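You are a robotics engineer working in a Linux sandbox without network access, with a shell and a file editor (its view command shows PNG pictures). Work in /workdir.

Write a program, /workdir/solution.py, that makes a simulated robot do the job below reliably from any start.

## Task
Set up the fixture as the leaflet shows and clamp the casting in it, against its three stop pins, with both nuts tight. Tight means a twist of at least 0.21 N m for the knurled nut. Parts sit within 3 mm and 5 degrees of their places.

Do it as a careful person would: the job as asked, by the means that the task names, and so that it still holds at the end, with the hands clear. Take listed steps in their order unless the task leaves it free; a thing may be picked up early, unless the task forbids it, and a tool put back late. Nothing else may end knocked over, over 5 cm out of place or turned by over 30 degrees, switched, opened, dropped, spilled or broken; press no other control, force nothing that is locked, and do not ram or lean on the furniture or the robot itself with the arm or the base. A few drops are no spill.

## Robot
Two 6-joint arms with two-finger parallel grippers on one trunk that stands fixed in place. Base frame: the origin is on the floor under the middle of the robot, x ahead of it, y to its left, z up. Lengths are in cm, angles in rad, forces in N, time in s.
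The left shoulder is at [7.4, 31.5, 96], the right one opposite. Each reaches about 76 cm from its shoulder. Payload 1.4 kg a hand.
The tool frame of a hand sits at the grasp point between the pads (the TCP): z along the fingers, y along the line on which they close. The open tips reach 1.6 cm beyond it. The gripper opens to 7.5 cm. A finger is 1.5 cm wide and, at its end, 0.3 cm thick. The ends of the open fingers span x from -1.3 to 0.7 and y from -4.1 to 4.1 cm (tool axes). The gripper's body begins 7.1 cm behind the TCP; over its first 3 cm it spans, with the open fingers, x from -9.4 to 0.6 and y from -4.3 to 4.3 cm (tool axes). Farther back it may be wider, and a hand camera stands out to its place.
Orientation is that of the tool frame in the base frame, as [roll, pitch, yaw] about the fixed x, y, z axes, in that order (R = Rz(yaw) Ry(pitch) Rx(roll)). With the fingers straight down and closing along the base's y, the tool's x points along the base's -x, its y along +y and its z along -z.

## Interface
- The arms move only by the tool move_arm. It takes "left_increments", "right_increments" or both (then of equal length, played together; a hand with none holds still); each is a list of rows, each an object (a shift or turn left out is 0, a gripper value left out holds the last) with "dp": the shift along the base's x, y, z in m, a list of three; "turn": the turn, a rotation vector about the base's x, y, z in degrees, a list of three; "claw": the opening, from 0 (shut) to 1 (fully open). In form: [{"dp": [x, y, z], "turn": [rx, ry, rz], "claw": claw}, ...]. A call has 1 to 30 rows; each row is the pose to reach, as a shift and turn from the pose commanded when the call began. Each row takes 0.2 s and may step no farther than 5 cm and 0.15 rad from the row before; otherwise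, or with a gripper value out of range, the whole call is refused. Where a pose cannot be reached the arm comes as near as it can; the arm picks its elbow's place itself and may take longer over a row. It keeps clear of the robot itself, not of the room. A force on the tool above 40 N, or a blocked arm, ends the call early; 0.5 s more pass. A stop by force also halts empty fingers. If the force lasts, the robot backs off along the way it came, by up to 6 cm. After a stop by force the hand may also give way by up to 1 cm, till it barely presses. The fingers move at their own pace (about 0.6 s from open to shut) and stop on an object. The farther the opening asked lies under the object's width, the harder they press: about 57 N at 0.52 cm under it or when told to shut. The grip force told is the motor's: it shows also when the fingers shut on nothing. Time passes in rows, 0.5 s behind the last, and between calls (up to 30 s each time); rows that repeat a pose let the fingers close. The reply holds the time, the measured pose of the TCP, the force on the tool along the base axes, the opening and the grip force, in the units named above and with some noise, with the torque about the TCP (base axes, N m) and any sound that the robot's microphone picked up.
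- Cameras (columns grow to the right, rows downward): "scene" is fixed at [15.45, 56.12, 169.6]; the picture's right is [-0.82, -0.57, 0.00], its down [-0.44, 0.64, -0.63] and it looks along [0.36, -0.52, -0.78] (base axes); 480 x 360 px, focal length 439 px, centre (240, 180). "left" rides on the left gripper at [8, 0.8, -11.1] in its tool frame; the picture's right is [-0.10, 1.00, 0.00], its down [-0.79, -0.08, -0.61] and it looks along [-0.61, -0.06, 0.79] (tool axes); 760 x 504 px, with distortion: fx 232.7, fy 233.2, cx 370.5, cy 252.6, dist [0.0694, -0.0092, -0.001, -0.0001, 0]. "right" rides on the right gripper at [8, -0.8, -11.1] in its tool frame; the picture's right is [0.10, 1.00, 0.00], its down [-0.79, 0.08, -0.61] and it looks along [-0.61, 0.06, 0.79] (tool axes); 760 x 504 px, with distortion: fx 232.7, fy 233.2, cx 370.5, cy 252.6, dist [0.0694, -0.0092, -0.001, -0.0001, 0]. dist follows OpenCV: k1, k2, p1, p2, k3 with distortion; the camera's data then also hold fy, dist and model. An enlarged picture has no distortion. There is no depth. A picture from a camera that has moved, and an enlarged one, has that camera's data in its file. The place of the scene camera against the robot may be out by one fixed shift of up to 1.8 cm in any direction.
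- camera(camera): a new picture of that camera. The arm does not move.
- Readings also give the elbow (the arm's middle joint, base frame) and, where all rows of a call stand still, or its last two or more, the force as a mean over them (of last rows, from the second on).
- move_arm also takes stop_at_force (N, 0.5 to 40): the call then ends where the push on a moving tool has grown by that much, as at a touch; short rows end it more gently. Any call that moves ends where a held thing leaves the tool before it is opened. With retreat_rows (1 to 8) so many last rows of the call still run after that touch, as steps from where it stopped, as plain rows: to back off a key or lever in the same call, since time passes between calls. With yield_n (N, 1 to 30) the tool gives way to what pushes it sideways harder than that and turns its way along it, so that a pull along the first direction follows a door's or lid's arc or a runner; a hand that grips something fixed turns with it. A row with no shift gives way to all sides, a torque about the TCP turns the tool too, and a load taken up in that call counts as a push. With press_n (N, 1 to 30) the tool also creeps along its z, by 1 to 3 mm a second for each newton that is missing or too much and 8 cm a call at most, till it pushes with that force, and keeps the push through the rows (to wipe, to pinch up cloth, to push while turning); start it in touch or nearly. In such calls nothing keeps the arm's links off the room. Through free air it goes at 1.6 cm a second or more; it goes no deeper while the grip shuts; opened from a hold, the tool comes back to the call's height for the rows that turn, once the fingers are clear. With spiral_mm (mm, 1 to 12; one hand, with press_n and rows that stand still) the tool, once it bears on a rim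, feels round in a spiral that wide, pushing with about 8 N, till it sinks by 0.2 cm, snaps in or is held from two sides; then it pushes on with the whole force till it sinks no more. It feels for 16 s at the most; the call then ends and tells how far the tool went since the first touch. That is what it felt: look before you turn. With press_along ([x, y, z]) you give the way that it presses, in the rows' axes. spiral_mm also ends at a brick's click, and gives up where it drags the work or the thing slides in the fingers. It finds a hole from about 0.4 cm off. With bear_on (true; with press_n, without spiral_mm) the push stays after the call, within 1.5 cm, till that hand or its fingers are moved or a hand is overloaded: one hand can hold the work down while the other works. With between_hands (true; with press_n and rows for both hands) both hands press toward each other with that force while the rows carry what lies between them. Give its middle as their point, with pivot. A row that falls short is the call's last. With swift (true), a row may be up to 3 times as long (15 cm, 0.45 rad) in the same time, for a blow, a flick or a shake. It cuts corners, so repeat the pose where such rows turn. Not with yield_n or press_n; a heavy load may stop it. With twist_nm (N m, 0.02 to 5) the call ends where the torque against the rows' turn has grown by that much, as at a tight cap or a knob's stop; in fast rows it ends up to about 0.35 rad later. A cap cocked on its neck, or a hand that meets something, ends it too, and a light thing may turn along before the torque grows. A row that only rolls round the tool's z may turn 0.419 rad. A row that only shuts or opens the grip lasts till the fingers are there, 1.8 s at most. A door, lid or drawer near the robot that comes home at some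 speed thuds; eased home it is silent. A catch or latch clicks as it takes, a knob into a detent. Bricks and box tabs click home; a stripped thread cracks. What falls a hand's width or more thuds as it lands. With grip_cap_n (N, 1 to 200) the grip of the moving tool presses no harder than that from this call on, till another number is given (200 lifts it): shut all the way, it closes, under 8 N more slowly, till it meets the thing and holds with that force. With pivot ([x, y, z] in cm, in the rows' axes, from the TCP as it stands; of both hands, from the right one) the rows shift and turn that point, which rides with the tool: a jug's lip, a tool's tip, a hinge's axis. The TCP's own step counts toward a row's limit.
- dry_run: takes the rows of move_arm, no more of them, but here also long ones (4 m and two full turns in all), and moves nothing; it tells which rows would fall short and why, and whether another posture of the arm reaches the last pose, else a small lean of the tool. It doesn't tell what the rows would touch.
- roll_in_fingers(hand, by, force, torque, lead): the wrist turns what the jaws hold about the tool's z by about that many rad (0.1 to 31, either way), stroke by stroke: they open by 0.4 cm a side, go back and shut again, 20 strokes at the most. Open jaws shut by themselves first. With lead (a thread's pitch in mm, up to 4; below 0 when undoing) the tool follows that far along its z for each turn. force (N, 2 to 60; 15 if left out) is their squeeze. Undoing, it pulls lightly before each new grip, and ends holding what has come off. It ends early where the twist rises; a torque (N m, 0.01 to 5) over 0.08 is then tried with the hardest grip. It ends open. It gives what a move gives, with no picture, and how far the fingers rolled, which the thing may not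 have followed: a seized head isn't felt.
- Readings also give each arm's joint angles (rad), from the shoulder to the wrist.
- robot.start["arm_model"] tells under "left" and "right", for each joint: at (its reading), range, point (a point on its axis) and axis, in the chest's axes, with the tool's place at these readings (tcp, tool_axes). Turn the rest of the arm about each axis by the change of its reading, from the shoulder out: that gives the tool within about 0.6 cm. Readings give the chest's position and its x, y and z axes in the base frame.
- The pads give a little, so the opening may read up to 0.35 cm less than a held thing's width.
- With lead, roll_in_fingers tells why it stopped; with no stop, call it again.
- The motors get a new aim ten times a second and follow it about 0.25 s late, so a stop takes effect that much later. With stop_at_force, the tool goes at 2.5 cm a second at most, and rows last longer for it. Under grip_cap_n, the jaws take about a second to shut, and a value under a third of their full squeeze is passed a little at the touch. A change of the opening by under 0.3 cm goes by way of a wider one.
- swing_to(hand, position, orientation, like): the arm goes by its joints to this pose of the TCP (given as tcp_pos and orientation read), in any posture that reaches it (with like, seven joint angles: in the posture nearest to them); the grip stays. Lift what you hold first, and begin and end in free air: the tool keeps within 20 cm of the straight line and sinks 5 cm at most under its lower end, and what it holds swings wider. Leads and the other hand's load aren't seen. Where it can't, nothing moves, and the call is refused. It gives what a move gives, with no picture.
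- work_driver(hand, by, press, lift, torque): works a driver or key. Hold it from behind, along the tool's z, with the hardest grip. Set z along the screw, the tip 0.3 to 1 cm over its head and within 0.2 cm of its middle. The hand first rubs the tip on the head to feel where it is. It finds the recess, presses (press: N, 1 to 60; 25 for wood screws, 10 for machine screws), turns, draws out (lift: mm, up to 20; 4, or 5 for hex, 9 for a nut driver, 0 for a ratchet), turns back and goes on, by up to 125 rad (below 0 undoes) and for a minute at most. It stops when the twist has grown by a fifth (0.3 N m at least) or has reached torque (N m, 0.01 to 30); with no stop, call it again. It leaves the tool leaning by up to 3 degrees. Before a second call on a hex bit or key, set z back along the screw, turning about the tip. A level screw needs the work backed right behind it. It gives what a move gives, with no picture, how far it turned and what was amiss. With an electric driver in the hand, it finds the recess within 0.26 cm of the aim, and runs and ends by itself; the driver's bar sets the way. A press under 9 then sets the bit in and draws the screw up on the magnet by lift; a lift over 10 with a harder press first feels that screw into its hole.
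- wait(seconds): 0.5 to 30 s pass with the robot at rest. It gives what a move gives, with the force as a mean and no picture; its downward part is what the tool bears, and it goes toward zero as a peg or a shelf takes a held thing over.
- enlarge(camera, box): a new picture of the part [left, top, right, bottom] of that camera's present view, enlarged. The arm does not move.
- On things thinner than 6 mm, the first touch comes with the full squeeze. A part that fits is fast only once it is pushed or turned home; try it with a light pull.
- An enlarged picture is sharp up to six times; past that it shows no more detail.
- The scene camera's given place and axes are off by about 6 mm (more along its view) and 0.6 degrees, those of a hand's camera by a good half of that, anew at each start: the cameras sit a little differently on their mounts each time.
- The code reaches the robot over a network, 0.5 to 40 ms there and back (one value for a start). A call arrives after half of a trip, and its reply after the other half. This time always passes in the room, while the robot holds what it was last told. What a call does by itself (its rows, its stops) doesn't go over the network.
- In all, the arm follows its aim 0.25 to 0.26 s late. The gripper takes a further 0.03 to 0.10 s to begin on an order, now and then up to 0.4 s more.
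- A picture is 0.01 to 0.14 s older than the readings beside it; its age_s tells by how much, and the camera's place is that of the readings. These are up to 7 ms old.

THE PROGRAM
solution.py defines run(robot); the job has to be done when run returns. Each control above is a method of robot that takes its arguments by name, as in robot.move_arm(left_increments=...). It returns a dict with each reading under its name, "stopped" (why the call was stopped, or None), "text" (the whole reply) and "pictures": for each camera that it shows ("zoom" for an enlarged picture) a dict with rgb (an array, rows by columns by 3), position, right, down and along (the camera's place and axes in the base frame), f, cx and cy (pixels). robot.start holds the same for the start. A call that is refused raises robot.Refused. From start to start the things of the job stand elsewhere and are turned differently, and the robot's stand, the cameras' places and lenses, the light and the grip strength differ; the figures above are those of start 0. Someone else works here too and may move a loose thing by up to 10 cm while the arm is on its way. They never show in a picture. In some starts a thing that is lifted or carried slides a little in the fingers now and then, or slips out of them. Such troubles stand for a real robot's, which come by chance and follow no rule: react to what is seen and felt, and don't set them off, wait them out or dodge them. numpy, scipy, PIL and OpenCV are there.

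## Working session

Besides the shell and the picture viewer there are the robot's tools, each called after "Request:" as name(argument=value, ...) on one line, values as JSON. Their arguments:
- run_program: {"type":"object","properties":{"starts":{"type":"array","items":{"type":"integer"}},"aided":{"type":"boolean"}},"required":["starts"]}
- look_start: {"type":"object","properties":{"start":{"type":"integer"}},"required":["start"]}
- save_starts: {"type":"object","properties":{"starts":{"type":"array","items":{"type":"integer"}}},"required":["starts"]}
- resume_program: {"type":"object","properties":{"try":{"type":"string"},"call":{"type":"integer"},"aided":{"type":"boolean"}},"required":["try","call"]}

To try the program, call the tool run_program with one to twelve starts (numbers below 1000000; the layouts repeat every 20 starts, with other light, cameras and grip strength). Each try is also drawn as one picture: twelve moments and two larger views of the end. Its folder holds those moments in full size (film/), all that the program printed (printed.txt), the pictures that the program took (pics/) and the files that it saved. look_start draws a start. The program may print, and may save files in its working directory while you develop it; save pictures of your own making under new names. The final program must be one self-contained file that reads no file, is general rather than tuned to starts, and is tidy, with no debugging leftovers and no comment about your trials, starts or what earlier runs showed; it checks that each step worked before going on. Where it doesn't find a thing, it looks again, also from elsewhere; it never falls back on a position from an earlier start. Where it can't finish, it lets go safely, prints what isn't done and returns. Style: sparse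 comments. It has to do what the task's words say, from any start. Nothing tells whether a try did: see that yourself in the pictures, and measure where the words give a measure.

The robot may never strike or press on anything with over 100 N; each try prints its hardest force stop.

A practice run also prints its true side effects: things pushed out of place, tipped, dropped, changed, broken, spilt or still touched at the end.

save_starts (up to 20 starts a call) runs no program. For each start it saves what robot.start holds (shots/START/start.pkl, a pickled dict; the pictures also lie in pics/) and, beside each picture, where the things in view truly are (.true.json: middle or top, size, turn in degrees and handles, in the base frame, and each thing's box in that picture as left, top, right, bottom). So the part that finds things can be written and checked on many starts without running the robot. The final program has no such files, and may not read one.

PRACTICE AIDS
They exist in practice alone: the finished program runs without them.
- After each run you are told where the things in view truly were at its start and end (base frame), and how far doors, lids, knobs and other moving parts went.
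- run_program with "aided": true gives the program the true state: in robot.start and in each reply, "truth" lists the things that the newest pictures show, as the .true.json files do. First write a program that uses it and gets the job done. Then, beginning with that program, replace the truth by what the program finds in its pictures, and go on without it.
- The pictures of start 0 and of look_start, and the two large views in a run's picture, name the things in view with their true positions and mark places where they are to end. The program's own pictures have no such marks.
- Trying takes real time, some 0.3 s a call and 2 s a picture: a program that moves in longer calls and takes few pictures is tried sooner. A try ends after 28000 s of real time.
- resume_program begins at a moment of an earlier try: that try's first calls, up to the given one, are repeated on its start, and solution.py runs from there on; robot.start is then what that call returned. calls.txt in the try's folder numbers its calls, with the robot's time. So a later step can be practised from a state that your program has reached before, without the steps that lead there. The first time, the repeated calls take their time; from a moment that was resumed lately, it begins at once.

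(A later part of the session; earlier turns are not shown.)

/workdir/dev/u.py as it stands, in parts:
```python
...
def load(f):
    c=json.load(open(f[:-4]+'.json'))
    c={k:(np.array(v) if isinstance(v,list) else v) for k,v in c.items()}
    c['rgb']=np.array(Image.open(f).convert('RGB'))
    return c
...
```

```bash
cd /workdir; python3 - <<'EOF'
import pickle,numpy as np
np.set_printoptions(precision=3,suppress=True,linewidth=200)
start,log=pickle.load(open('runs/042_start2/log.pkl','rb'))
print(np.array(start['arm_model']['right']['range']).T)
for n in range(113,164):
    name,k,r=log[n-1]
    if name in('move_arm','swing_to'):
        t=[l for l in r['text'].split('\n') if 'reach' in l]
        print(n,name,len(k.get('right_increments',[])),np.array(r['right_joint angles']),np.array(r['right_tcp_pos']),np.array(k.get('like',[])),t[0][55:150] if t else '')
EOF
sed -n '/^107/,/^131/p' runs/042_start2/dbg.txt | cut -c1-200
```

```text
[[-2.583 -1.536  0.     0.035 -1.536  0.035 -2.059]
 [ 3.019  2.059  0.     3.054  1.536  3.107  2.059]]
113 move_arm 2 [ 0.56   1.035  0.     1.103  1.145  1.641 -1.045] [ 45.14 -11.31  78.21] [] 
114 move_arm 2 [ 0.56   1.035  0.     1.103  1.141  1.637 -1.047] [ 45.16 -11.27  78.16] [] 
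115 move_arm 5 [ 0.557  1.002  0.     1.072  1.213  1.639 -1.049] [ 45.1  -11.47  80.53] [] 
116 move_arm 26 [ 0.461  0.901  0.     1.018  1.517  2.002 -0.126] [ 42.6  -20.19  89.62] [] an: row 14 (row 14: joint 4 at its end (1 is at the shoulder); short by 0.3 cm and 0.052 rad)
117 swing_to 0 [ 0.461  0.902  0.     1.016  1.511  2.    -0.126] [ 42.71 -20.05  89.53] [ 0.46   0.897  0.     1.019  1.516  2.012 -0.129] 
118 move_arm 14 [0.443 0.892 0.    1.045 1.515 2.059 0.021] [ 42.39 -21.24  89.68] [] an: row 4 (row 4: joint 4 at its end (1 is at the shoulder); short by 0.5 cm and 0.105 rad)
119 swing_to 0 [0.445 0.895 0.    1.04  1.517 2.059 0.021] [ 42.42 -21.19  89.66] [0.443 0.888 0.    1.046 1.515 2.069 0.018] 
120 move_arm 12 [0.419 0.895 0.    1.093 1.515 2.15  0.265] [ 41.89 -22.89  89.01] [] an: row 4 (row 4: joint 4 at its end (1 is at the shoulder); short by 0.3 cm and 0.052 rad)
121 swing_to 0 [0.421 0.895 0.    1.094 1.504 2.149 0.265] [ 42.05 -22.75  88.89] [0.419 0.892 0.    1.095 1.515 2.16  0.261] 
122 move_arm 10 [0.414 0.895 0.    1.1   1.51  2.169 0.307] [ 42.03 -23.19  88.94] [] an: row 3 (row 3: joint 4 at its end (1 is at the shoulder); short by 0.5 cm and 0.105 rad)
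123 move_arm 2 [0.412 0.892 0.    1.11  1.511 2.175 0.305] [ 41.86 -23.41  88.98] [] an: row 1 (row 1: joint 4 at its end (1 is at the shoulder); short by 1.2 cm and 0.0 rad)
124 swing_to 0 [0.414 0.894 0.    1.108 1.506 2.173 0.305] [ 41.97 -23.3   88.88] [0.412 0.888 0.    1.111 1.511 2.186 0.301] 
125 move_arm 2 [0.414 0.878 0.    1.107 1.513 2.173 0.305] [ 41.96 -23.28  89.51] [] 
126 swing_to 0 [0.415 0.878 0.    1.107 1.504 2.173 0.305] [ 42.1  -23.2   89.39] [0.414 0.874 0.    1.108 1.513 2.184 0.301] 
127 move_arm 10 [0.4   0.887 0.    1.103 1.515 2.229 0.452] [ 42.4  -24.04  89.31] [] an: row 4 (row 4: joint 4 at its end (1 is at the shoulder); short by 0.3 cm and 0.052 rad)
128 swing_to 0 [0.4   0.887 0.    1.105 1.506 2.227 0.45 ] [ 42.51 -23.94  89.19] [0.399 0.883 0.    1.104 1.516 2.241 0.448] 
129 move_arm 8 [0.391 1.121 0.    1.    1.527 2.239 0.578] [ 42.44 -24.13  82.37] [] an: row 6 (row 6: joint 4 at its end (1 is at the shoulder); short by 0.6 cm and 0.035 rad)
130 move_arm 7 [0.389 1.119 0.    1.005 1.522 2.239 0.576] [ 42.46 -24.18  82.37] [] an: row 1 (row 1: joint 4 at its end (1 is at the shoulder); short by 1.7 cm and 0.0 rad)
131 swing_to 0 [0.389 1.119 0.    1.005 1.51  2.239 0.576] [ 42.62 -24.1   82.18] [0.388 1.115 0.    1.006 1.524 2.25  0.572] 
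132 move_arm 7 [0.389 1.112 0.    1.012 1.515 2.239 0.576] [ 42.5  -24.19  82.42] [] an: row 1 (row 1: joint 4 at its end (1 is at the shoulder); short by 1.2 cm and 0.0 rad)
133 swing_to 0 [0.389 1.114 0.    1.014 1.501 2.239 0.576] [ 42.65 -24.06  82.18] [0.388 1.108 0.    1.014 1.516 2.25  0.572] 
134 move_arm 24 [0.391 1.089 0.    1.019 1.51  2.239 0.576] [ 42.67 -24.03  83.03] [] an: row 1 (row 1: joint 4 at its end (1 is at the shoulder); short by 0.9 cm and 0.0 rad)
135 swing_to 0 [0.391 1.093 0.    1.018 1.503 2.239 0.576] [ 42.79 -23.96  82.86] [0.39  1.086 0.    1.021 1.511 2.25  0.572] 
136 move_arm 24 [0.389 1.086 0.    1.019 1.515 2.239 0.576] [ 42.63 -24.07  83.2 ] [] an: row 1 (row 1: joint 4 at its end (1 is at the shoulder); short by 0.7 cm and 0.0 rad)
137 move_arm 6 [0.389 1.052 0.    1.028 1.511 2.239 0.572] [ 42.85 -24.    84.24] [] an: row 1 (row 1: joint 4 at its end (1 is at the shoulder); short by 1.9 cm and 0.0 rad)
138 swing_to 0 [0.389 1.054 0.    1.03  1.499 2.239 0.572] [ 43.02 -23.95  84.01] [0.389 1.049 0.    1.03  1.512 2.25  0.568] 
139 move_arm 6 [0.389 1.052 0.    1.03  1.503 2.239 0.572] [ 42.97 -23.98  84.09] [] an: row 1 (row 1: joint 4 at its end (1 is at the shoulder); short by 0.6 cm and 0.017 rad)
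140 swing_to 0 [0.389 1.054 0.    1.03  1.491 2.239 0.572] [ 43.13 -23.85  83.88] [0.388 1.049 0.    1.032 1.503 2.25  0.568] 
141 move_arm 23 [0.387 1.009 0.    1.033 1.51  2.238 0.564] [ 43.2  -23.95  85.65] [] an: row 2 (row 2: joint 4 at its end (1 is at the shoulder); short by 1.9 cm and 0.017 rad)
142 swing_to 0 [0.389 1.009 0.    1.033 1.497 2.238 0.564] [ 43.4  -23.82  85.52] [0.387 1.006 0.    1.035 1.511 2.249 0.56 ] 
143 move_arm 23 [0.387 1.009 0.    1.033 1.511 2.238 0.564] [ 43.19 -23.93  85.7 ] [] an: row 2 (row 2: joint 4 at its end (1 is at the shoulder); short by 1.9 cm and 0.017 rad)
144 move_arm 4 [0.387 0.979 0.    1.044 1.508 2.239 0.557] [ 43.27 -23.93  86.6 ] [] an: row 1 (row 1: joint 4 at its end (1 is at the shoulder); short by 1.9 cm and 0.0 rad)
145 swing_to 0 [0.387 0.981 0.    1.044 1.497 2.238 0.559] [ 43.43 -23.86  86.39] [0.387 0.975 0.    1.045 1.509 2.25  0.553] 
146 move_arm 4 [0.386 0.979 0.    1.045 1.506 2.238 0.557] [ 43.3  -23.97  86.53] [] an: row 1 (row 1: joint 4 at its end (1 is at the shoulder); short by 0.4 cm and 0.0 rad)
147 swing_to 0 [0.389 0.979 0.    1.045 1.497 2.238 0.557] [ 43.43 -23.8   86.42] [0.386 0.976 0.    1.046 1.506 2.249 0.553] 
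148 move_arm 22 [0.387 0.972 0.    1.042 1.515 2.238 0.557] [ 43.22 -23.93  86.94] [] an: row 1 (row 1: joint 4 at its end (1 is at the shoulder); short by 0.8 cm and 0.0 rad)
149 swing_to 0 [0.389 0.972 0.    1.044 1.506 2.238 0.557] [ 43.39 -23.86  86.83] [0.387 0.968 0.    1.044 1.516 2.249 0.553] 
150 move_arm 22 [0.387 0.967 0.    1.044 1.511 2.238 0.557] [ 43.27 -23.91  87.05] [] an: row 1 (row 1: joint 4 at its end (1 is at the shoulder); short by 0.8 cm and 0.0 rad)
151 move_arm 3 [0.387 0.939 0.    1.047 1.517 2.238 0.55 ] [ 43.37 -23.9   88.05] [] an: row 1 (row 1: joint 4 at its end (1 is at the shoulder); short by 1.9 cm and 0.0 rad)
152 swing_to 0 [0.387 0.941 0.    1.045 1.51  2.238 0.552] [ 43.48 -23.84  87.94] [0.387 0.935 0.    1.048 1.517 2.249 0.546] 
153 move_arm 3 [0.387 0.939 0.    1.047 1.513 2.238 0.552] [ 43.42 -23.89  87.99] [] an: row 1 (row 1: joint 4 at its end (1 is at the shoulder); short by 0.6 cm and 0.0 rad)
154 swing_to 0 [0.386 0.939 0.    1.047 1.506 2.238 0.552] [ 43.56 -23.84  87.9 ] [0.387 0.936 0.    1.049 1.513 2.249 0.548] 
155 move_arm 20 [0.386 0.934 0.    1.044 1.524 2.238 0.55 ] [ 43.34 -23.96  88.31] [] an: row 1 (row 1: joint 4 at its end (1 is at the shoulder); short by 1.0 cm and 0.0 rad)
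156 swing_to 0 [0.387 0.934 0.    1.045 1.511 2.238 0.55 ] [ 43.5  -23.84  88.18] [0.386 0.931 0.    1.046 1.524 2.249 0.546] 
157 move_arm 20 [0.386 0.93  0.    1.047 1.52  2.238 0.55 ] [ 43.38 -23.95  88.39] [] an: row 1 (row 1: joint 4 at its end (1 is at the shoulder); short by 1.3 cm and 0.0 rad)
158 move_arm 2 [0.386 0.904 0.    1.051 1.518 2.238 0.541] [ 43.51 -23.95  89.25] [] an: row 1 (row 1: joint 4 at its end (1 is at the shoulder); short by 1.9 cm and 0.0 rad)
159 swing_to 0 [0.386 0.906 0.    1.049 1.511 2.238 0.541] [ 43.66 -23.85  89.18] [0.385 0.901 0.    1.052 1.518 2.249 0.537] 
160 move_arm 2 [0.386 0.906 0.    1.049 1.515 2.238 0.541] [ 43.61 -23.85  89.2 ] [] an: row 1 (row 1: joint 4 at its end (1 is at the shoulder); short by 0.8 cm and 0.017 rad)
161 swing_to 0 [0.386 0.906 0.    1.049 1.51  2.238 0.541] [ 43.71 -23.83  89.15] [0.387 0.902 0.    1.05  1.514 2.249 0.537] 
162 move_arm 20 [-0.201  0.37   0.     2.299 -0.141  1.564  0.024] [ 43.55 -37.38  79.32] [] 
107  sight [ -5.42 -10.44   1.07] 6.45 m1.83 strap [ -7.29 -10.97   0.96] lean89 yaw94; m1.11 strap [ -6.11 -10.89   1.01] lean91 yaw-87; m0.94 strap [ -6.74 -10.94  -0.04] lean83 yaw93; m0.83 strap [
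107  propped [ -5.42 -10.44   1.07] 13.29 m0.32 strap [-2.64 -9.65  0.70] lean25 yaw60; m0.31 strap [-2.91 -9.68  0.45] lean11 yaw59; m0.30 strap [-1.48 -7.24  1.99] lean35 yaw-115
107 EXAMINE strap [ -5.42 -10.44   1.07] True strap [ -7.29 -10.97   0.96] lean89 yaw94
107 MOVE right strap [ -7.29 -10.97   0.96] lean89 yaw94 9.11 grasp 0.47 h94 t-5 l0 o3.2 at0.6 len1 -> [-10.50 -24.00  -2.00] h-0 t-7 l-45 => lean 45 dir -90 yaw 0
108   travel r [-0.00 -0.07  0.88  0.24  0.06  0.20] elb 1.04 fr [-0.01  0.25  0.26 -0.45  0.06  0.14] [ 0.22  1.08  0.66  0.95  0.46  0.39]
109  again strap True 0.77* 0.73 0.72 0.74 0.72 0.68 0.63 0.63 0.68 [-0.32  0.22  0.01 -0.04  1.13 -0.20]
111  again strap True 0.82* [-0.01  0.04 -0.04  0.32  0.07  0.10]
112   nudge [ 0.13 -0.02 -0.02] -> [-0.03  0.05 -0.08] [ 0.10  0.00 -0.40]
113   go [ 0.21  0.04  0.54  0.13 -0.58  0.41] F [-3.20 -2.10  0.50]
114   grip 0 1.17 54.6 [ 0.02  0.08 -0.05  0.25  0.01  0.10]
115   go [ 0.11  0.09  0.15  0.30 -0.30 -0.12] F [ 2.10  1.20 -3.10]
116 TEXT right hand out of reach, approached as far as the arm can: row 14 (row 14: joint 4 at its end (1 is at the shoulder); short by 0.3 cm and 0.052 rad)
118 TEXT right hand out of reach, approached as far as the arm can: row 4 (row 4: joint 4 at its end (1 is at the shoulder); short by 0.5 cm and 0.105 rad)
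120 TEXT right hand out of reach, approached as far as the arm can: row 4 (row 4: joint 4 at its end (1 is at the shoulder); short by 0.3 cm and 0.052 rad)
122 TEXT right hand out of reach, approached as far as the arm can: row 3 (row 3: joint 4 at its end (1 is at the shoulder); short by 0.5 cm and 0.105 rad)
123 TEXT right hand out of reach, approached as far as the arm can: row 1 (row 1: joint 4 at its end (1 is at the shoulder); short by 1.2 cm and 0.0 rad)
125   go [ 0.05  0.15  0.20  0.03  0.38 -0.07] F [ 3.20  1.00 -2.60]
127 TEXT right hand out of reach, approached as far as the arm can: row 4 (row 4: joint 4 at its end (1 is at the shoulder); short by 0.3 cm and 0.052 rad)
129 TEXT right hand out of reach, approached as far as the arm can: row 6 (row 6: joint 4 at its end (1 is at the shoulder); short by 0.6 cm and 0.035 rad)
129 WITHDRAW the right arm is blocked 260.6 362.32
130 TEXT right hand out of reach, approached as far as the arm can: row 1 (row 1: joint 4 at its end (1 is at the shoulder); short by 1.7 cm and 0.0 rad)
132 TEXT right hand out of reach, approached as far as the arm can: row 1 (row 1: joint 4 at its end (1 is at the shoulder); short by 1.2 cm and 0.0 rad)
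132   go [-0.07  0.06  7.46 -0.22  0.44  0.02] F [ 3.60  3.50 -3.40]
134 TEXT right hand out of reach, approached as far as the arm can: row 1 (row 1: joint 4 at its end (1 is at the shoulder); short by 0.9 cm and 0.0 rad)
136 TEXT right hand out of reach, approached as far as the arm can: row 1 (row 1: joint 4 at its end (1 is at the shoulder); short by 0.7 cm and 0.0 rad)
137 TEXT right hand out of reach, approached as far as the arm can: row 1 (row 1: joint 4 at its end (1 is at the shoulder); short by 1.9 cm and 0.0 rad)
139 TEXT right hand out of reach, approached as far as the arm can: row 1 (row 1: joint 4 at its end (1 is at the shoulder); short by 0.6 cm and 0.017 rad)
139   go [-0.36 -0.14  5.70 -0.76  1.67 -0.18] F [ 3.20  1.70 -1.70]
141 TEXT right hand out of reach, approached as far as the arm can: row 2 (row 2: joint 4 at its end (1 is at the shoulder); short by 1.9 cm and 0.017 rad)
143 TEXT right hand out of reach, approached as far as the arm can: row 2 (row 2: joint 4 at its end (1 is at the shoulder); short by 1.9 cm and 0.017 rad)
144 TEXT right hand out of reach, approached as far as the arm can: row 1 (row 1: joint 4 at its end (1 is at the shoulder); short by 1.9 cm and 0.0 rad)
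146 TEXT right hand out of reach, approached as far as the arm can: row 1 (row 1: joint 4 at its end (1 is at the shoulder); short by 0.4 cm and 0.0 rad)
146   go [-0.12  0.01  3.18 -0.49  0.95 -0.25] F [ 4.30  2.60 -2.40]
148 TEXT right hand out of reach, approached as far as the arm can: row 1 (row 1: joint 4 at its end (1 is at the shoulder); short by 0.8 cm and 0.0 rad)
150 TEXT right hand out of reach, approached as far as the arm can: row 1 (row 1: joint 4 at its end (1 is at the shoulder); short by 0.8 cm and 0.0 rad)
151 TEXT right hand out of reach, approached as far as the arm can: row 1 (row 1: joint 4 at its end (1 is at the shoulder); short by 1.9 cm and 0.0 rad)
153 TEXT right hand out of reach, approached as far as the arm can: row 1 (row 1: joint 4 at its end (1 is at the shoulder); short by 0.6 cm and 0.0 rad)
153   go [-0.15 -0.05  1.68 -0.50  1.05 -0.22] F [ 4.60  2.60 -2.70]
155 TEXT right hand out of reach, approached as far as the arm can: row 1 (row 1: joint 4 at its end (1 is at the shoulder); short by 1.0 cm and 0.0 rad)
157 TEXT right hand out of reach, approached as far as the arm can: row 1 (row 1: joint 4 at its end (1 is at the shoulder); short by 1.3 cm and 0.0 rad)
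158 TEXT right hand out of reach, approached as far as the arm can: row 1 (row 1: joint 4 at its end (1 is at the shoulder); short by 1.9 cm and 0.0 rad)
160 TEXT right hand out of reach, approached as far as the arm can: row 1 (row 1: joint 4 at its end (1 is at the shoulder); short by 0.8 cm and 0.017 rad)
160   go [-0.25 -0.07  0.42 -0.60  1.16 -0.38] F [ 2.20  0.70 -1.90]
162   travel r [ 0.39 -0.03  0.56 -0.17 -0.80  0.11] elb 2.3 fr [-0.02 -0.12  0.14 -0.31  0.07 -0.02] [ 0.21  0.96  0.62  0.90  0.37  0.42]
163  reg r True 0.62/88 [ 0.06  0.15  0.08  0.28 -0.25  0.20]
164  held True 0.83* 0.77 0.75 0.83 0.79 [ 0.06 -0.01 -0.03 -0.59 -0.25 -0.14] at [ -8.44 -37.18   3.73] 90.69 -11.45
165   go [ 0.38  0.09  0.41  0.20 -0.54 -0.03] F [-0.60 -1.00  0.80]
166   nudge [ 0.39  0.09  0.21] -> [-0.05  0.07 -0.03] [ 0.10  0.70 -0.10]
167   go [ 0.30 -0.01  0.16 -0.08 -0.65  0.28] F [-2.50 -0.20  2.30]
169   grip 2.77 2.81 0.0 [ 0.06  0.02  0.04 -0.00 -0.12  0.16]
170   go [-0.04  0.01 -0.23  0.09  0.33  0.10] F [ 0.00  0.80 -2.10]
171   go [ 0.20 -0.05  0.08  0.01 -0.19 -0.10] F [-0.60  0.70 -2.10]
172   travel r [ 0.17 -0.04 -0.03 -0.16  0.03 -0.94] elb 2.03 fr [ 0.07  0.09  0.03 -0.23  0.08  0.12] [ 0.24  0.70  0.63  0.84  0.33  0.32]
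172 HUNT strap
173  reg l True 0.84/628 [-0.00  0.77  0.15 -0.59 -0.69 -0.19]
174  reg r True 0.84/721 [ 0.10  0.03 -0.06 -0.11 -0.07  0.10]
177 NOVEL 8.29 [23, 24, 25] [  4.25 -17.00  -1.40] [  4.45 -37.88   0.18] [  1.50 -27.00   0.18] [ -2.75 -21.75  -1.40] [ -9.25 -37.25  -1.40] [ -6.50 -31.25  -1.40]
178   travel r [-0.21 -0.23 -0.12 -0.01  0.75  0.14] elb 0.77 fr [-0.02  0.19 -0.01 -0.09 -0.03  0.03] [ 0.21  0.74  0.61  0.78  0.27  0.27]
179  reg r True 0.88/541 [-0.16 -0.24  0.00 -0.25  0.20 -0.10]
180  sight [  4.25 -17.00  -1.40] 1.52 
180  propped [  4.25 -17.00  -1.40] 8.23 m0.20 strap [  4.56 -12.91   1.44] lean30 yaw-7; m0.19 strap [  6.07 -14.11  -0.92] lean23 yaw2; m0.19 strap [  6.20 -13.83  -1.59] lean23 yaw-2
181   travel r [ 0.07 -0.15  0.07  0.02 -0.23 -0.51] elb 2.02 fr [-0.13  0.15 -0.02 -0.11 -0.01  0.07] [ 0.29  0.76  0.60  0.77  0.26  0.24]
182  sight [  4.25 -17.00  -1.40] 1.37 
182 EXAMINE strap [  4.25 -17.00  -1.40] False 
183   travel r [-0.37  0.25 -1.49  0.60  1.83  0.79] elb 0.85 fr [-0.13  0.15  0.03 -0.08 -0.13 -0.02] [ 0.29  0.76  0.62  0.75  0.19  0.20]
184  reg r True 0.71/48 [-0.31  1.08  0.14  2.03  0.67  0.92]
185  sight [  4.45 -37.88   0.18] 3.75 m0.84 strap [  3.32 -41.81  -0.13] lean95 yaw-177; m0.68 strap [  3.22 -41.85  -0.68] lean91 yaw-179; m0.68 strap [  5.64 -41.94  -0.87] lean95 yaw-179; m0.63 st
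186   travel r [-0.19  0.15 -0.18  0.06  0.17 -0.14] elb 2.01 fr [-0.02 -0.02  0.11 -0.08 -0.06  0.07] [ 0.34  0.82  0.65  0.75  0.22  0.16]
187  sight [  4.45 -37.88   0.18] 3.18 m1.09 strap [  3.85 -41.07  -1.02] lean90 yaw-1; m0.91 strap [  3.61 -40.94  -0.99] lean89 yaw13; m0.81 strap [  2.97 -42.15  -1.91] lean3 yaw180; m0.80 strap [ 
188   travel r [-0.11  0.01 -0.38  0.13  0.73  0.47] elb 0.76 fr [-0.02  0.22 -0.05  0.10 -0.12 -0.02] [ 0.34  0.97  0.60  0.68  0.26  0.20]
189  reg r False 0.23/161 0.24/162 0.24/162 0.24/152 0.24/152 [ 0.00  0.00  0.00  0.00  0.00  0.00]
190  sight [  4.45 -37.88   0.18] 2.79 m0.86 strap [  5.11 -40.28  -1.06] lean96 yaw90; m0.83 strap [  4.68 -40.28  -0.91] lean93 yaw90; m0.80 strap [  7.71 -40.25  -2.28] lean3 yaw-90; m0.78 strap [ 
190  propped [  4.45 -37.88   0.18] 7.04 m0.10 strap [  2.52 -39.09   0.91] lean7 yaw-89; m-0.13 strap [  2.04 -39.11   2.38] lean21 yaw-84
191   travel r [-0.25 -0.14 -0.01  0.01  0.49 -0.36] elb 0.74 fr [-0.09  0.19 -0.04  0.21 -0.08  0.06] [ 0.31  0.95  0.60  0.64  0.28  0.24]
192  reg r False 0.00/0 0.00/0 0.00/0 0.00/0 0.00/0 [ 0.00  0.00  0.00  0.00  0.00  0.00]
193  sight [  4.45 -37.88   0.18] 3.28 m0.59 strap [  3.10 -40.60  -0.99] lean87 yaw23; m0.58 strap [  3.38 -41.31  -1.89] lean1 yaw22; m0.44 strap [  3.49 -40.00  -1.09] lean91 yaw14; m0.43 strap [  
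193  propped [  4.45 -37.88   0.18] 9.55 m0.73 strap [  2.77 -41.27   0.91] lean31 yaw-2
193 EXAMINE strap [  4.45 -37.88   0.18] True strap [  3.85 -41.07  -1.02] lean90 yaw-1
193 MOVE right strap [  3.85 -41.07  -1.02] lean90 yaw-1 2.68 grasp -0.35 h-1 t55 l0 o3.2 at0.6 len1 -> [ -8.00 -34.00  -2.00] h-0 t64 l-45 => lean 45 dir -90 yaw -0
194   travel r [ 0.21 -0.01  0.34 -0.39 -0.41  0.31] elb 1.95 fr [-0.09  0.07 -0.08  0.22 -0.08  0.06] [ 0.31  0.91  0.59  0.64  0.28  0.24]
195  reg r False 0.00/8 0.00/8 0.00/8 0.00/9 0.00/9 [ 0.00  0.00  0.00  0.00  0.00  0.00]
197  again strap False 0.21 [ 0.00  0.00  0.00  0.00  0.00  0.00]
198   travel r [-0.10 -0.07 -0.99  0.28  1.00 -0.06] elb 0.85 fr [-0.14  0.23 -0.11  0.21 -0.11  0.04] [ 0.30  0.74  0.53  0.64  0.27  0.24]
199  reg r False 0.00/10 0.00/8 0.00/8 0.00/10 0.00/10 [ 0.00  0.00  0.00  0.00  0.00  0.00]
200  sight [  3.85 -41.67  -1.02] 3.45 m1.04 strap [  3.90 -40.75  -0.74] lean87 yaw0; m0.95 strap [  4.67 -41.94  -0.63] lean93 yaw-179; m0.86 strap [  2.35 -40.77  -1.02] lean87 yaw1; m0.82 strap [ 
200  propped [  3.85 -41.67  -1.02] 6.23 m0.56 strap [  4.48 -41.91  -1.99] lean22 yaw2
201   travel r [ 0.08 -0.19 -0.07 -0.29 -0.02 -0.94] elb 2.02 fr [-0.22  0.27 -0.09  0.15  0.03  0.14] [ 0.27  0.72  0.54  0.60  0.19  0.18]
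202  sight [  3.85 -41.67  -1.02] 3.02 m0.97 strap [  3.86 -41.02  -0.99] lean90 yaw-0; m0.89 strap [  2.84 -40.99  -0.97] lean91 yaw-2; m0.85 strap [  3.63 -41.02  -1.03] lean89 yaw14; m0.80 strap [ 
203   travel r [ 0.07  0.21  0.26  0.01 -0.48  0.54] elb 0.71 fr [-0.22  0.04  0.05  0.05 -0.06  0.05] [ 0.27  0.58  0.59  0.65  0.23  0.22]
204  reg r False 0.26/152 0.17/98 0.17/98 0.21/123 0.21/123 [ 0.00  0.00  0.00  0.00  0.00  0.00]
205  sight [  3.85 -41.67  -1.02] 3.76 m0.83 strap [  6.49 -40.64  -0.75] lean78 yaw93; m0.57 strap [ -0.37 -40.46  -1.08] lean93 yaw93; m0.57 strap [ -0.63 -40.81   1.92] lean93 yaw87; m0.57 strap [ 
205  propped [  3.85 -41.67  -1.02] 7.32 m0.46 strap [  2.96 -42.03   1.08] lean8 yaw179
206   travel r [ 0.02  0.04  0.01 -0.05  0.04  0.05] elb 0.73 fr [-0.19  0.09  0.01  0.08 -0.04  0.05] [ 0.28  0.61  0.58  0.64  0.24  0.21]
207  reg r False 0.00/0 0.00/0 0.00/0 0.00/0 0.00/0 [ 0.00  0.00  0.00  0.00  0.00  0.00]
208  sight [  3.85 -41.67  -1.02] 2.83 m0.43 strap [  3.65 -41.44  -1.96] lean1 yaw25; m0.43 strap [  3.32 -40.73  -1.06] lean89 yaw25; m0.37 strap [  3.01 -40.27  -0.94] lean90 yaw28; m0.37 strap [  
208  propped [  3.85 -41.67  -1.02] 8.72 m0.77 strap [  2.82 -41.39   1.13] lean23 yaw-1; m0.75 strap [  2.79 -41.52   1.20] lean30 yaw-1; m0.52 strap [  2.59 -40.79   1.75] lean14 yaw-6
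208 EXAMINE strap [  3.85 -41.67  -1.02] False 
208 HUNT strap
209  reg l True 0.86/639 [-0.01  0.05  0.05 -0.01  0.08  0.05]
210   travel r [-0.46 -0.16 -0.15 -0.23  1.27  0.32] elb 2.02 fr [-0.29  0.14 -0.00  0.23 -0.12 -0.04] [ 0.25  0.58  0.58  0.58  0.29  0.26]
211  reg r True 0.12/103 0.13/112 0.85/704 [ 0.81 -0.63  0.15 -1.43 -1.61 -1.23]
214 NOVEL 19.89 [23, 24, 25] [  4.25 -17.00  -1.40] [  4.45 -37.88   0.18] [  1.50 -27.00   0.18] [ -2.75 -22.00  -1.40] [ -9.25 -37.25  -1.40] [ -6.50 -31.25  -1.40]
215   travel r [ 0.04  0.29 -0.05 -0.16 -0.08  0.10] elb 0.77 fr [-0.19  0.31 -0.10  0.27 -0.12 -0.04] [ 0.28  0.67  0.54  0.57  0.29  0.26]
216  reg r True 0.87/547 [-0.21 -0.11 -0.04 -0.29  0.39  0.12]
217  sight [  4.25 -17.00  -1.40] 1.5 
217  propped [  4.25 -17.00  -1.40] 8.5 m0.28 strap [  5.80 -12.59   0.50] lean15 yaw2; m0.19 strap [  6.36 -13.79  -1.74] lean23 yaw-1; m0.17 strap [  0.66 -14.04  -1.15] lean23 yaw178
218   travel r [ 0.08 -0.11  0.02 -0.30 -0.34 -0.01] elb 2.02 fr [-0.23  0.25 -0.08  0.19 -0.12 -0.04] [ 0.31  0.70  0.55  0.52  0.29  0.26]
219  sight [  4.25 -17.00  -1.40] 1.26 
219 EXAMINE strap [  4.25 -17.00  -1.40] False 
220   travel r [ 0.05  0.43 -0.62  0.18  0.79  0.87] elb 0.87 fr [-0.23  0.47 -0.25  0.32 -0.22 -0.16] [ 0.31  0.62  0.50  0.45  0.24  0.21]
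221  reg r True 0.69/49 [-0.32  1.13  0.16  2.08  0.69  1.09]
222  sight [  4.45 -37.88   0.18] 2.32 m0.75 strap [  3.45 -41.74  -0.13] lean92 yaw-179; m0.66 strap [  5.61 -41.92  -0.78] lean95 yaw-179; m0.59 strap [  3.60 -40.69  -0.79] lean88 yaw8; m0.53 strap
222  propped [  4.45 -37.88   0.18] 6.44 m0.37 strap [  5.27 -41.22   0.81] lean7 yaw-179; m0.34 strap [  1.66 -41.07   1.64] lean16 yaw-177
223   travel r [-0.38  0.10 -0.12  0.07  0.63 -0.59] elb 2.01 fr [-0.12  0.35 -0.20  0.44 -0.11 -0.06] [ 0.36  0.66  0.51  0.40  0.28  0.16]
224  sight [  4.45 -37.88   0.18] 3.32 m0.98 strap [  3.86 -41.06  -1.01] lean90 yaw-0; m0.79 strap [  3.60 -40.93  -0.99] lean87 yaw15; m0.78 strap [  3.55 -37.27   1.92] lean80 yaw0; m0.76 strap [  
225   travel r [ 0.35  0.16  0.23 -0.28 -0.95  0.18] elb 0.73 fr [-0.12  0.15 -0.15  0.28 -0.05 -0.04] [ 0.36  0.54  0.53  0.46  0.24  0.16]
226  reg r False 0.25/174 0.25/173 0.25/173 0.25/175 0.25/175 [ 0.00  0.00  0.00  0.00  0.00  0.00]
227  sight [  4.45 -37.88   0.18] 3.21 m1.01 strap [  6.51 -40.25  -0.98] lean86 yaw90; m0.79 strap [  7.79 -40.25  -2.23] lean2 yaw-89; m0.78 strap [  1.76 -40.35  -0.95] lean86 yaw91; m0.69 strap [ 
227  propped [  4.45 -37.88   0.18] 8.79 m0.13 strap [  2.52 -39.12   0.77] lean7 yaw-89; m0.12 strap [  7.59 -38.17  -1.90] lean11 yaw-82; m-0.15 strap [  2.01 -39.13   2.39] lean22 yaw-85
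228   travel r [-0.02 -0.08  0.22 -0.09 -0.22 -0.28] elb 0.73 fr [-0.15 -0.01 -0.15  0.27 -0.01  0.05] [ 0.35  0.46  0.53  0.47  0.27  0.22]
229  reg r False 0.00/0 0.00/0 0.00/0 0.00/0 0.00/0 [ 0.00  0.00  0.00  0.00  0.00  0.00]
230  sight [  4.45 -37.88   0.18] 2.98 m0.47 strap [  3.80 -41.57  -2.07] lean1 yaw24; m0.42 strap [  3.62 -39.91  -0.90] lean91 yaw14; m0.39 strap [  3.33 -40.58  -1.07] lean91 yaw25; m0.34 strap [  
230  propped [  4.45 -37.88   0.18] 7.47 m0.69 strap [  2.93 -41.25   1.07] lean31 yaw-2; m0.58 strap [  3.07 -41.26   1.04] lean30 yaw180
230 EXAMINE strap [  4.45 -37.88   0.18] False 
231   travel r [-0.29  0.02 -0.97 -0.11  1.59  0.28] elb 0.7 fr [-0.13  0.16 -0.06  0.27 -0.01  0.05] [ 0.36  0.53  0.47  0.47  0.27  0.22]
232  reg r False 0.34/185 0.33/180 0.33/180 0.34/183 0.34/183 [ 0.00  0.00  0.00  0.00  0.00  0.00]
233  sight [  1.50 -27.00   0.18] 1.31 
233  propped [  1.50 -27.00   0.18] 6.28 m0.32 strap [ -1.39 -25.06  -1.38] lean21 yaw-110; m0.32 strap [ -1.23 -24.66  -1.49] lean18 yaw-106; m0.30 strap [ -1.79 -25.82  -0.86] lean22 yaw-111
234   travel r [-0.04 -0.10 -0.13 -0.26  0.25 -0.60] elb 2.02 fr [-0.13  0.20 -0.03  0.28  0.13  0.14] [ 0.36  0.50  0.48  0.47  0.20  0.17]
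235  sight [  1.50 -27.00   0.18] 1.27 
235 EXAMINE strap [  1.50 -27.00   0.18] False 
236   travel r [ 0.06  0.02 -0.11  0.02  0.13  0.25] elb 1.11 fr [-0.13  0.36 -0.09  0.30  0.10  0.05] [ 0.36  0.59  0.45  0.46  0.19  0.16]
237  reg r True 0.89/560 [ 0.82 -0.85 -0.15 -1.73 -1.42 -0.87]
238  sight [ -2.75 -22.00  -1.40] 1.12 
238  propped [ -2.75 -22.00  -1.40] 6.51 m0.25 strap [ -0.50 -24.14  -1.41] lean1 yaw-107; m0.22 strap [ -0.58 -26.01  -1.55] lean25 yaw-107; m0.16 strap [ -1.00 -23.97  -0.60] lean3 yaw-107
239   travel r [-0.00  0.17 -0.00  0.27 -0.25 -0.07] elb 2.03 fr [-0.02  0.26 -0.06  0.26  0.07  0.14] [ 0.28  0.65  0.47  0.47  0.20  0.16]
240  sight [ -2.75 -22.00  -1.40] 1.8 
240 EXAMINE strap [ -2.75 -22.00  -1.40] False 
241   travel r [ 0.13  0.05  0.25  0.15 -0.57  0.54] elb 1.57 fr [-0.02  0.09 -0.05  0.22 -0.04  0.06] [ 0.28  0.55  0.47  0.48  0.19  0.16]
242  reg r True 0.83/326 [ 0.01  0.15 -0.01  0.27 -0.07  0.16]
243  sight [ -9.25 -37.25  -1.40] 3.49 m1.60 strap [ -7.71 -38.57  -0.98] lean91 yaw169; m1.24 strap [ -6.29 -38.84  -1.02] lean91 yaw169; m1.14 strap [ -8.80 -37.15  -1.19] lean89 yaw-11; m1.07 strap
243  propped [ -9.25 -37.25  -1.40] 5.22 m0.58 strap [ -8.42 -37.77  -2.15] lean5 yaw168; m0.54 strap [ -7.24 -38.10  -1.15] lean22 yaw-11; m0.54 strap [ -7.72 -37.90  -1.64] lean19 yaw169
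243 EXAMINE strap [ -9.25 -37.25  -1.40] True strap [ -7.71 -38.57  -0.98] lean91 yaw169
243 MOVE right strap [ -7.71 -38.57  -0.98] lean91 yaw169 3.08 grasp 0.47 h-11 t10 l0 o3.2 at0.6 len1 -> [ -8.00 -38.00  -2.00] h-120 t14 l45 => lean 45 dir -30 yaw 57
244   travel r [ 0.02 -0.01 -0.04 -0.19 -0.25  0.41] elb 1.57 fr [-0.02  0.05 -0.00  0.14 -0.04  0.06] [ 0.28  0.53  0.49  0.51  0.19  0.16]
245  again strap True 0.78* 0.60 0.77 0.54 0.74 0.74 0.74 [ 0.03 -0.02 -0.01  1.15 -0.55  0.08]
247  again strap True 0.64 0.82* 0.63 [-0.20 -0.04 -0.32 -0.30  1.41  0.29]
248   nudge [-0.19 -0.13 -1.03] -> [-0.10 -0.13 -0.08] [-0.10 -0.50  0.10]
249   nudge [-0.10 -0.13 -0.08] -> [-0.07 -0.00 -0.05] [ 0.30 -0.50  0.10]
250   go [ 0.13 -0.03  0.23 -0.00 -0.47  0.11] F [ 2.10  0.10  0.10]
251   grip 0 1.21 54.7 [-0.10  0.01 -0.10  0.12 -0.04 -0.05]
252   go [ 0.30 -0.03  0.33 -0.08 -1.00  0.02] F [-3.50  2.20 -2.60]
254   travel r [ 0.27 -0.09  0.40 -0.18 -1.11 -0.09] elb 2.5 fr [-0.08 -0.03  0.01  0.00  0.06 -0.07] [ 0.25  0.51  0.49  0.55  0.24  0.23]
255  reg r False 0.00/0 0.00/0 0.00/0 0.00/0 0.00/0 [ 0.00  0.00  0.00  0.00  0.00  0.00]
256  held True 0.52 0.46 0.52 0.69* 0.68 [-0.42 -0.01 -0.48 -0.94  0.56 -0.08] at [ -9.31 -37.87   1.91] 45.14 58.0
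257   go [ 0.25 -0.00  0.11 -0.11 -0.91 -0.16] F [-3.10  0.30  0.60]
258   go [ 0.30 -0.07  0.21 -0.00 -0.95 -0.14] F [-1.00 -0.60  1.20]
260   grip 2.81 2.81 0.1 [ 0.40 -0.19  0.43 -0.39 -1.38 -0.47]
261   go [ 0.10 -0.01  0.21 -0.20 -0.32 -0.08] F [ 2.10 -1.80 -3.20]
262   travel r [-0.12  0.08 -0.15  0.13  0.46  0.24] elb 1.51 fr [-0.03  0.07  0.00 -0.06  0.17 -0.00] [ 0.27  0.69  0.49  0.56  0.28  0.26]
263  reg r True 0.81/268 [ 0.02  0.01  0.01 -0.02 -0.01 -0.02]
264  sight [ -8.48 -37.97  -0.89] 1.67 m1.75 strap [ -8.43 -37.55  -2.17] lean1 yaw-119; m1.15 strap [ -9.34 -37.60  -0.72] lean90 yaw60; m0.78 strap [ -9.83 -39.96  -2.13] lean1 yaw60; m0.76 strap [ 
264  propped [ -8.48 -37.97  -0.89] 4.48 m1.74 strap [ -8.39 -37.56  -2.23] lean1 yaw-119; m1.22 strap [ -8.39 -37.56  -2.24] lean1 yaw61; m1.12 strap [ -8.76 -37.16  -0.77] lean19 yaw-112
264 EXAMINE strap [ -8.48 -37.97  -0.89] True strap [ -8.43 -37.55  -2.17] lean1 yaw-119
264 MOVE right strap [ -8.43 -37.55  -2.17] lean1 yaw-119 6.06 grasp 0.46 h-119 t25 l0 o4.2 at0.6 len0 -> [ -8.00 -34.00  -2.00] h0 t25 l0 => lean 1 dir -0 yaw 0
265   travel r [-0.04 -0.02  0.09 -0.32  0.19 -0.59] elb 1.5 fr [-0.06  0.04 -0.02 -0.01  0.17 -0.08] [ 0.26  0.68  0.48  0.54  0.28  0.24]
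266  again strap True 0.66* 0.44 0.45 [-0.38 -0.19  0.04 -0.65  0.27 -0.38]
268  again strap True 0.57* [-0.00 -0.02 -0.03  0.29  0.67 -0.03]
269   nudge [-0.01 -0.03 -0.52] -> [-0.08  0.00 -0.05] [-0.20  0.10  0.10]
270   go [-0.04  0.07 -0.03 -0.36 -0.01 -0.59] F [ 1.30  0.00 -0.20]
271   grip 0 2.14 55.0 [ 0.00 -0.04 -0.02  0.04 -0.26 -0.10]
272   go [ 0.12  0.06  0.26 -0.04 -0.49 -0.10] F [-0.30  0.60 -3.70]
274   travel r [ 0.15 -0.07  0.07  0.29 -0.25 -0.08] elb 2.01 fr [-0.11 -0.00 -0.02 -0.02  0.17 -0.12] [ 0.24  0.66  0.48  0.55  0.28  0.27]
275  reg r True 0.73/348 [-0.05 -0.02  0.03 -0.08 -0.01 -0.10]
276  held True 0.76* 0.55 0.76 0.78 0.66 [ 0.10 -0.01  0.17  0.03 -1.48  0.11] at [ -8.22 -33.97   0.76] 1.29 -0.12
277   go [-0.57  0.21 -0.87  0.16  1.31  0.24] F [-3.60  0.90  5.70]
278   nudge [-0.60  0.22 -1.08] -> [-0.58  0.20 -1.07] [ 0.20  1.20  0.20]
279   nudge [-0.58  0.20 -1.07] -> [-0.60  0.18 -1.06] [ 0.20  0.90  0.10]
280   go [-0.60  0.17 -1.44  0.26  1.06  0.13] F [-0.90 -1.00 13.40]
282   grip 3.74 3.75 0.4 [ 0.04 -0.19  0.02 -0.59 -0.07 -0.27]
283   go [ 0.33 -0.08  0.32  0.10 -0.45  0.06] F [-1.20 -0.10 -2.00]
284   travel r [-0.21  0.05  0.24  0.06 -0.05 -0.22] elb 1.47 fr [ 0.01  0.16  0.03  0.05  0.14 -0.09] [ 0.21  0.74  0.52  0.60  0.28  0.28]
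285  reg r True 0.85/451 [ 0.01  0.01  0.00  0.09  0.01  0.14]
286  sight [ -7.34 -34.19   0.07] 4.61 m1.81 strap [ -7.38 -35.16  -1.07] lean88 yaw-9; m1.65 strap [ -7.03 -36.38  -1.21] lean88 yaw171; m1.62 strap [ -7.51 -36.30  -0.80] lean89 yaw171; m1.57 strap 
286  propped [ -7.34 -34.19   0.07] 8.02 m0.56 strap [ -7.54 -35.80  -1.41] lean16 yaw168; m0.25 strap [ -8.23 -31.09  -1.25] lean12 yaw155; m0.20 strap [ -8.08 -33.53   0.16] lean32 yaw-4
286 EXAMINE strap [ -7.34 -34.19   0.07] True strap [ -7.38 -35.16  -1.07] lean88 yaw-9
286 WITHDRAW None 703.1 995.51
287   go [ 0.16  0.00  0.17  0.05 -0.51  0.02] F [ 2.50  0.20 -1.50]
288   travel r [-0.46 -0.23 -0.21 -0.42  1.21 -0.32] elb 2.03 fr [-0.05  0.17  0.05  0.16  0.23 -0.10] [ 0.18  0.74  0.53  0.55  0.22  0.27]
```

```bash
cd /workdir; python3 - <<'EOF'
import pickle,numpy as np,glob,collections,re
for d in sorted(glob.glob('runs/03[0-9]_start*')+glob.glob('runs/04*_start*')):
    try: start,log=pickle.load(open(d+'/log.pkl','rb'))
    except Exception as e: continue
    c=collections.Counter()
    for name,k,r in log:
        for l in r.get('text','').split('\n'):
            if 'out of reach' in l:
                m=re.search(r'\(row \d+: ([^;(]*)',l);c[l[:5]+' '+(m.group(1) if m else l[60:100])]+=1
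    print(d,len(log),dict(c))
EOF
```

```text
runs/030_start2 661 {}
runs/030_start3 671 {"left  the arm can't take that pose from this posture": 1}
runs/031_start1 154 {}
runs/031_start3 818 {}
runs/032_start4 647 {}
runs/032_start6 649 {}
runs/033_start7 685 {}
runs/033_start8 555 {}
runs/034_start10 523 {}
runs/034_start11 493 {"right the arm can't take that pose from this posture": 2}
runs/035_start100 724 {}
runs/035_start105 723 {}
runs/035_start109 707 {}
runs/035_start113 689 {}
runs/038_start103 276 {}
runs/039_start7 561 {}
runs/039_start8 572 {}
runs/040_start0 230 {"right the arm would meet the robot's body": 9}
runs/040_start2 233 {}
runs/041_start0 88 {}
runs/042_start2 288 {'right joint 4 at its end ': 25}
runs/042_start3 305 {'right joint 4 at its end ': 3}
```

```bash
cd /workdir; python3 - <<'EOF'
import pickle,numpy as np,glob
np.set_printoptions(precision=2,suppress=True,linewidth=200)
for d in sorted(glob.glob('runs/03[0-9]_start*')):
    try: start,log=pickle.load(open(d+'/log.pkl','rb'))
    except Exception as e: continue
    for s in('left','right'):
        a=np.array([r[s+'_joint angles'] for n,k,r in log if s+'_joint angles' in r])
        rg=np.array(start['arm_model'][s]['range']).T
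        m=np.minimum(a-rg[0],rg[1]-a)[:,[0,1,3,4,5,6]]
        print(d[5:],s[0],m.min(0),(m<0.05).sum(0))
EOF
grep -n "chain.solve\|chain.low\|chain.high" src/*.py
```

```text
030_start2 l [1.76 0.86 0.58 0.12 0.89 0.82] [0 0 0 0 0 0]
030_start2 r [2.19 1.01 0.76 0.07 1.08 0.57] [0 0 0 0 0 0]
030_start3 l [1.76 0.87 0.59 0.19 0.77 1.19] [0 0 0 0 0 0]
030_start3 r [2.26 1.   0.71 0.12 1.12 0.57] [0 0 0 0 0 0]
031_start1 l [2.34 0.95 0.67 0.16 1.41 1.78] [0 0 0 0 0 0]
031_start1 r [2.18 1.07 0.73 0.08 1.43 1.23] [0 0 0 0 0 0]
031_start3 l [1.76 0.9  0.56 0.15 0.87 0.46] [0 0 0 0 0 0]
031_start3 r [2.26 0.91 0.75 0.12 1.18 0.57] [0 0 0 0 0 0]
032_start4 l [2.06 0.71 0.39 0.14 0.88 0.04] [0 0 0 0 0 1]
032_start4 r [2.25 1.09 0.82 0.13 1.41 1.3 ] [0 0 0 0 0 0]
032_start6 l [2.29 0.76 0.39 0.17 0.89 0.18] [0 0 0 0 0 0]
032_start6 r [2.26 1.08 0.7  0.14 1.41 1.3 ] [0 0 0 0 0 0]
033_start7 l [1.76 0.92 0.69 0.05 1.25 1.24] [0 0 0 0 0 0]
033_start7 r [2.25 1.02 0.67 0.13 0.87 1.3 ] [0 0 0 0 0 0]
033_start8 l [2.27 0.96 0.67 0.18 1.18 1.54] [0 0 0 0 0 0]
033_start8 r [2.2  1.05 0.71 0.09 1.41 1.24] [0 0 0 0 0 0]
034_start10 l [1.76 0.91 0.71 0.19 1.23 1.24] [0 0 0 0 0 0]
034_start10 r [2.26 0.81 0.64 0.02 0.97 1.3 ] [0 0 0 3 0 0]
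034_start11 l [2.21 0.92 0.69 0.18 1.07 1.47] [0 0 0 0 0 0]
034_start11 r [2.17 1.   0.49 0.05 1.04 0.6 ] [0 0 0 0 0 0]
035_start100 l [1.77 0.93 0.68 0.16 0.88 0.84] [0 0 0 0 0 0]
035_start100 r [2.21 0.88 0.68 0.1  1.32 0.58] [0 0 0 0 0 0]
035_start105 l [1.77 0.89 0.67 0.18 0.86 0.85] [0 0 0 0 0 0]
035_start105 r [2.18 0.9  0.74 0.07 1.27 0.61] [0 0 0 0 0 0]
035_start109 l [1.77 0.88 0.64 0.02 0.87 0.84] [0 0 0 1 0 0]
035_start109 r [2.18 0.94 0.66 0.08 1.04 0.52] [0 0 0 0 0 0]
035_start113 l [2.25 0.92 0.55 0.18 0.94 0.86] [0 0 0 0 0 0]
035_start113 r [2.25 0.92 0.66 0.13 1.22 0.57] [0 0 0 0 0 0]
038_start103 l [2.1  1.09 0.68 0.4  1.31 1.7 ] [0 0 0 0 0 0]
038_start103 r [2.31 0.96 0.71 0.26 1.29 0.61] [0 0 0 0 0 0]
039_start7 l [1.76 0.77 0.68 0.05 1.2  1.24] [0 0 0 0 0 0]
039_start7 r [2.23 0.67 0.68 0.04 0.3  0.41] [0 0 0 4 0 0]
039_start8 l [2.05 0.84 0.59 0.18 1.15 1.45] [0 0 0 0 0 0]
039_start8 r [2.12 0.88 0.67 0.09 0.26 0.14] [0 0 0 0 0 0]
src/e_arm.py:135:        return self.chain.solve(self.base.inverse() * goal, self.angles if start is None else start)
```

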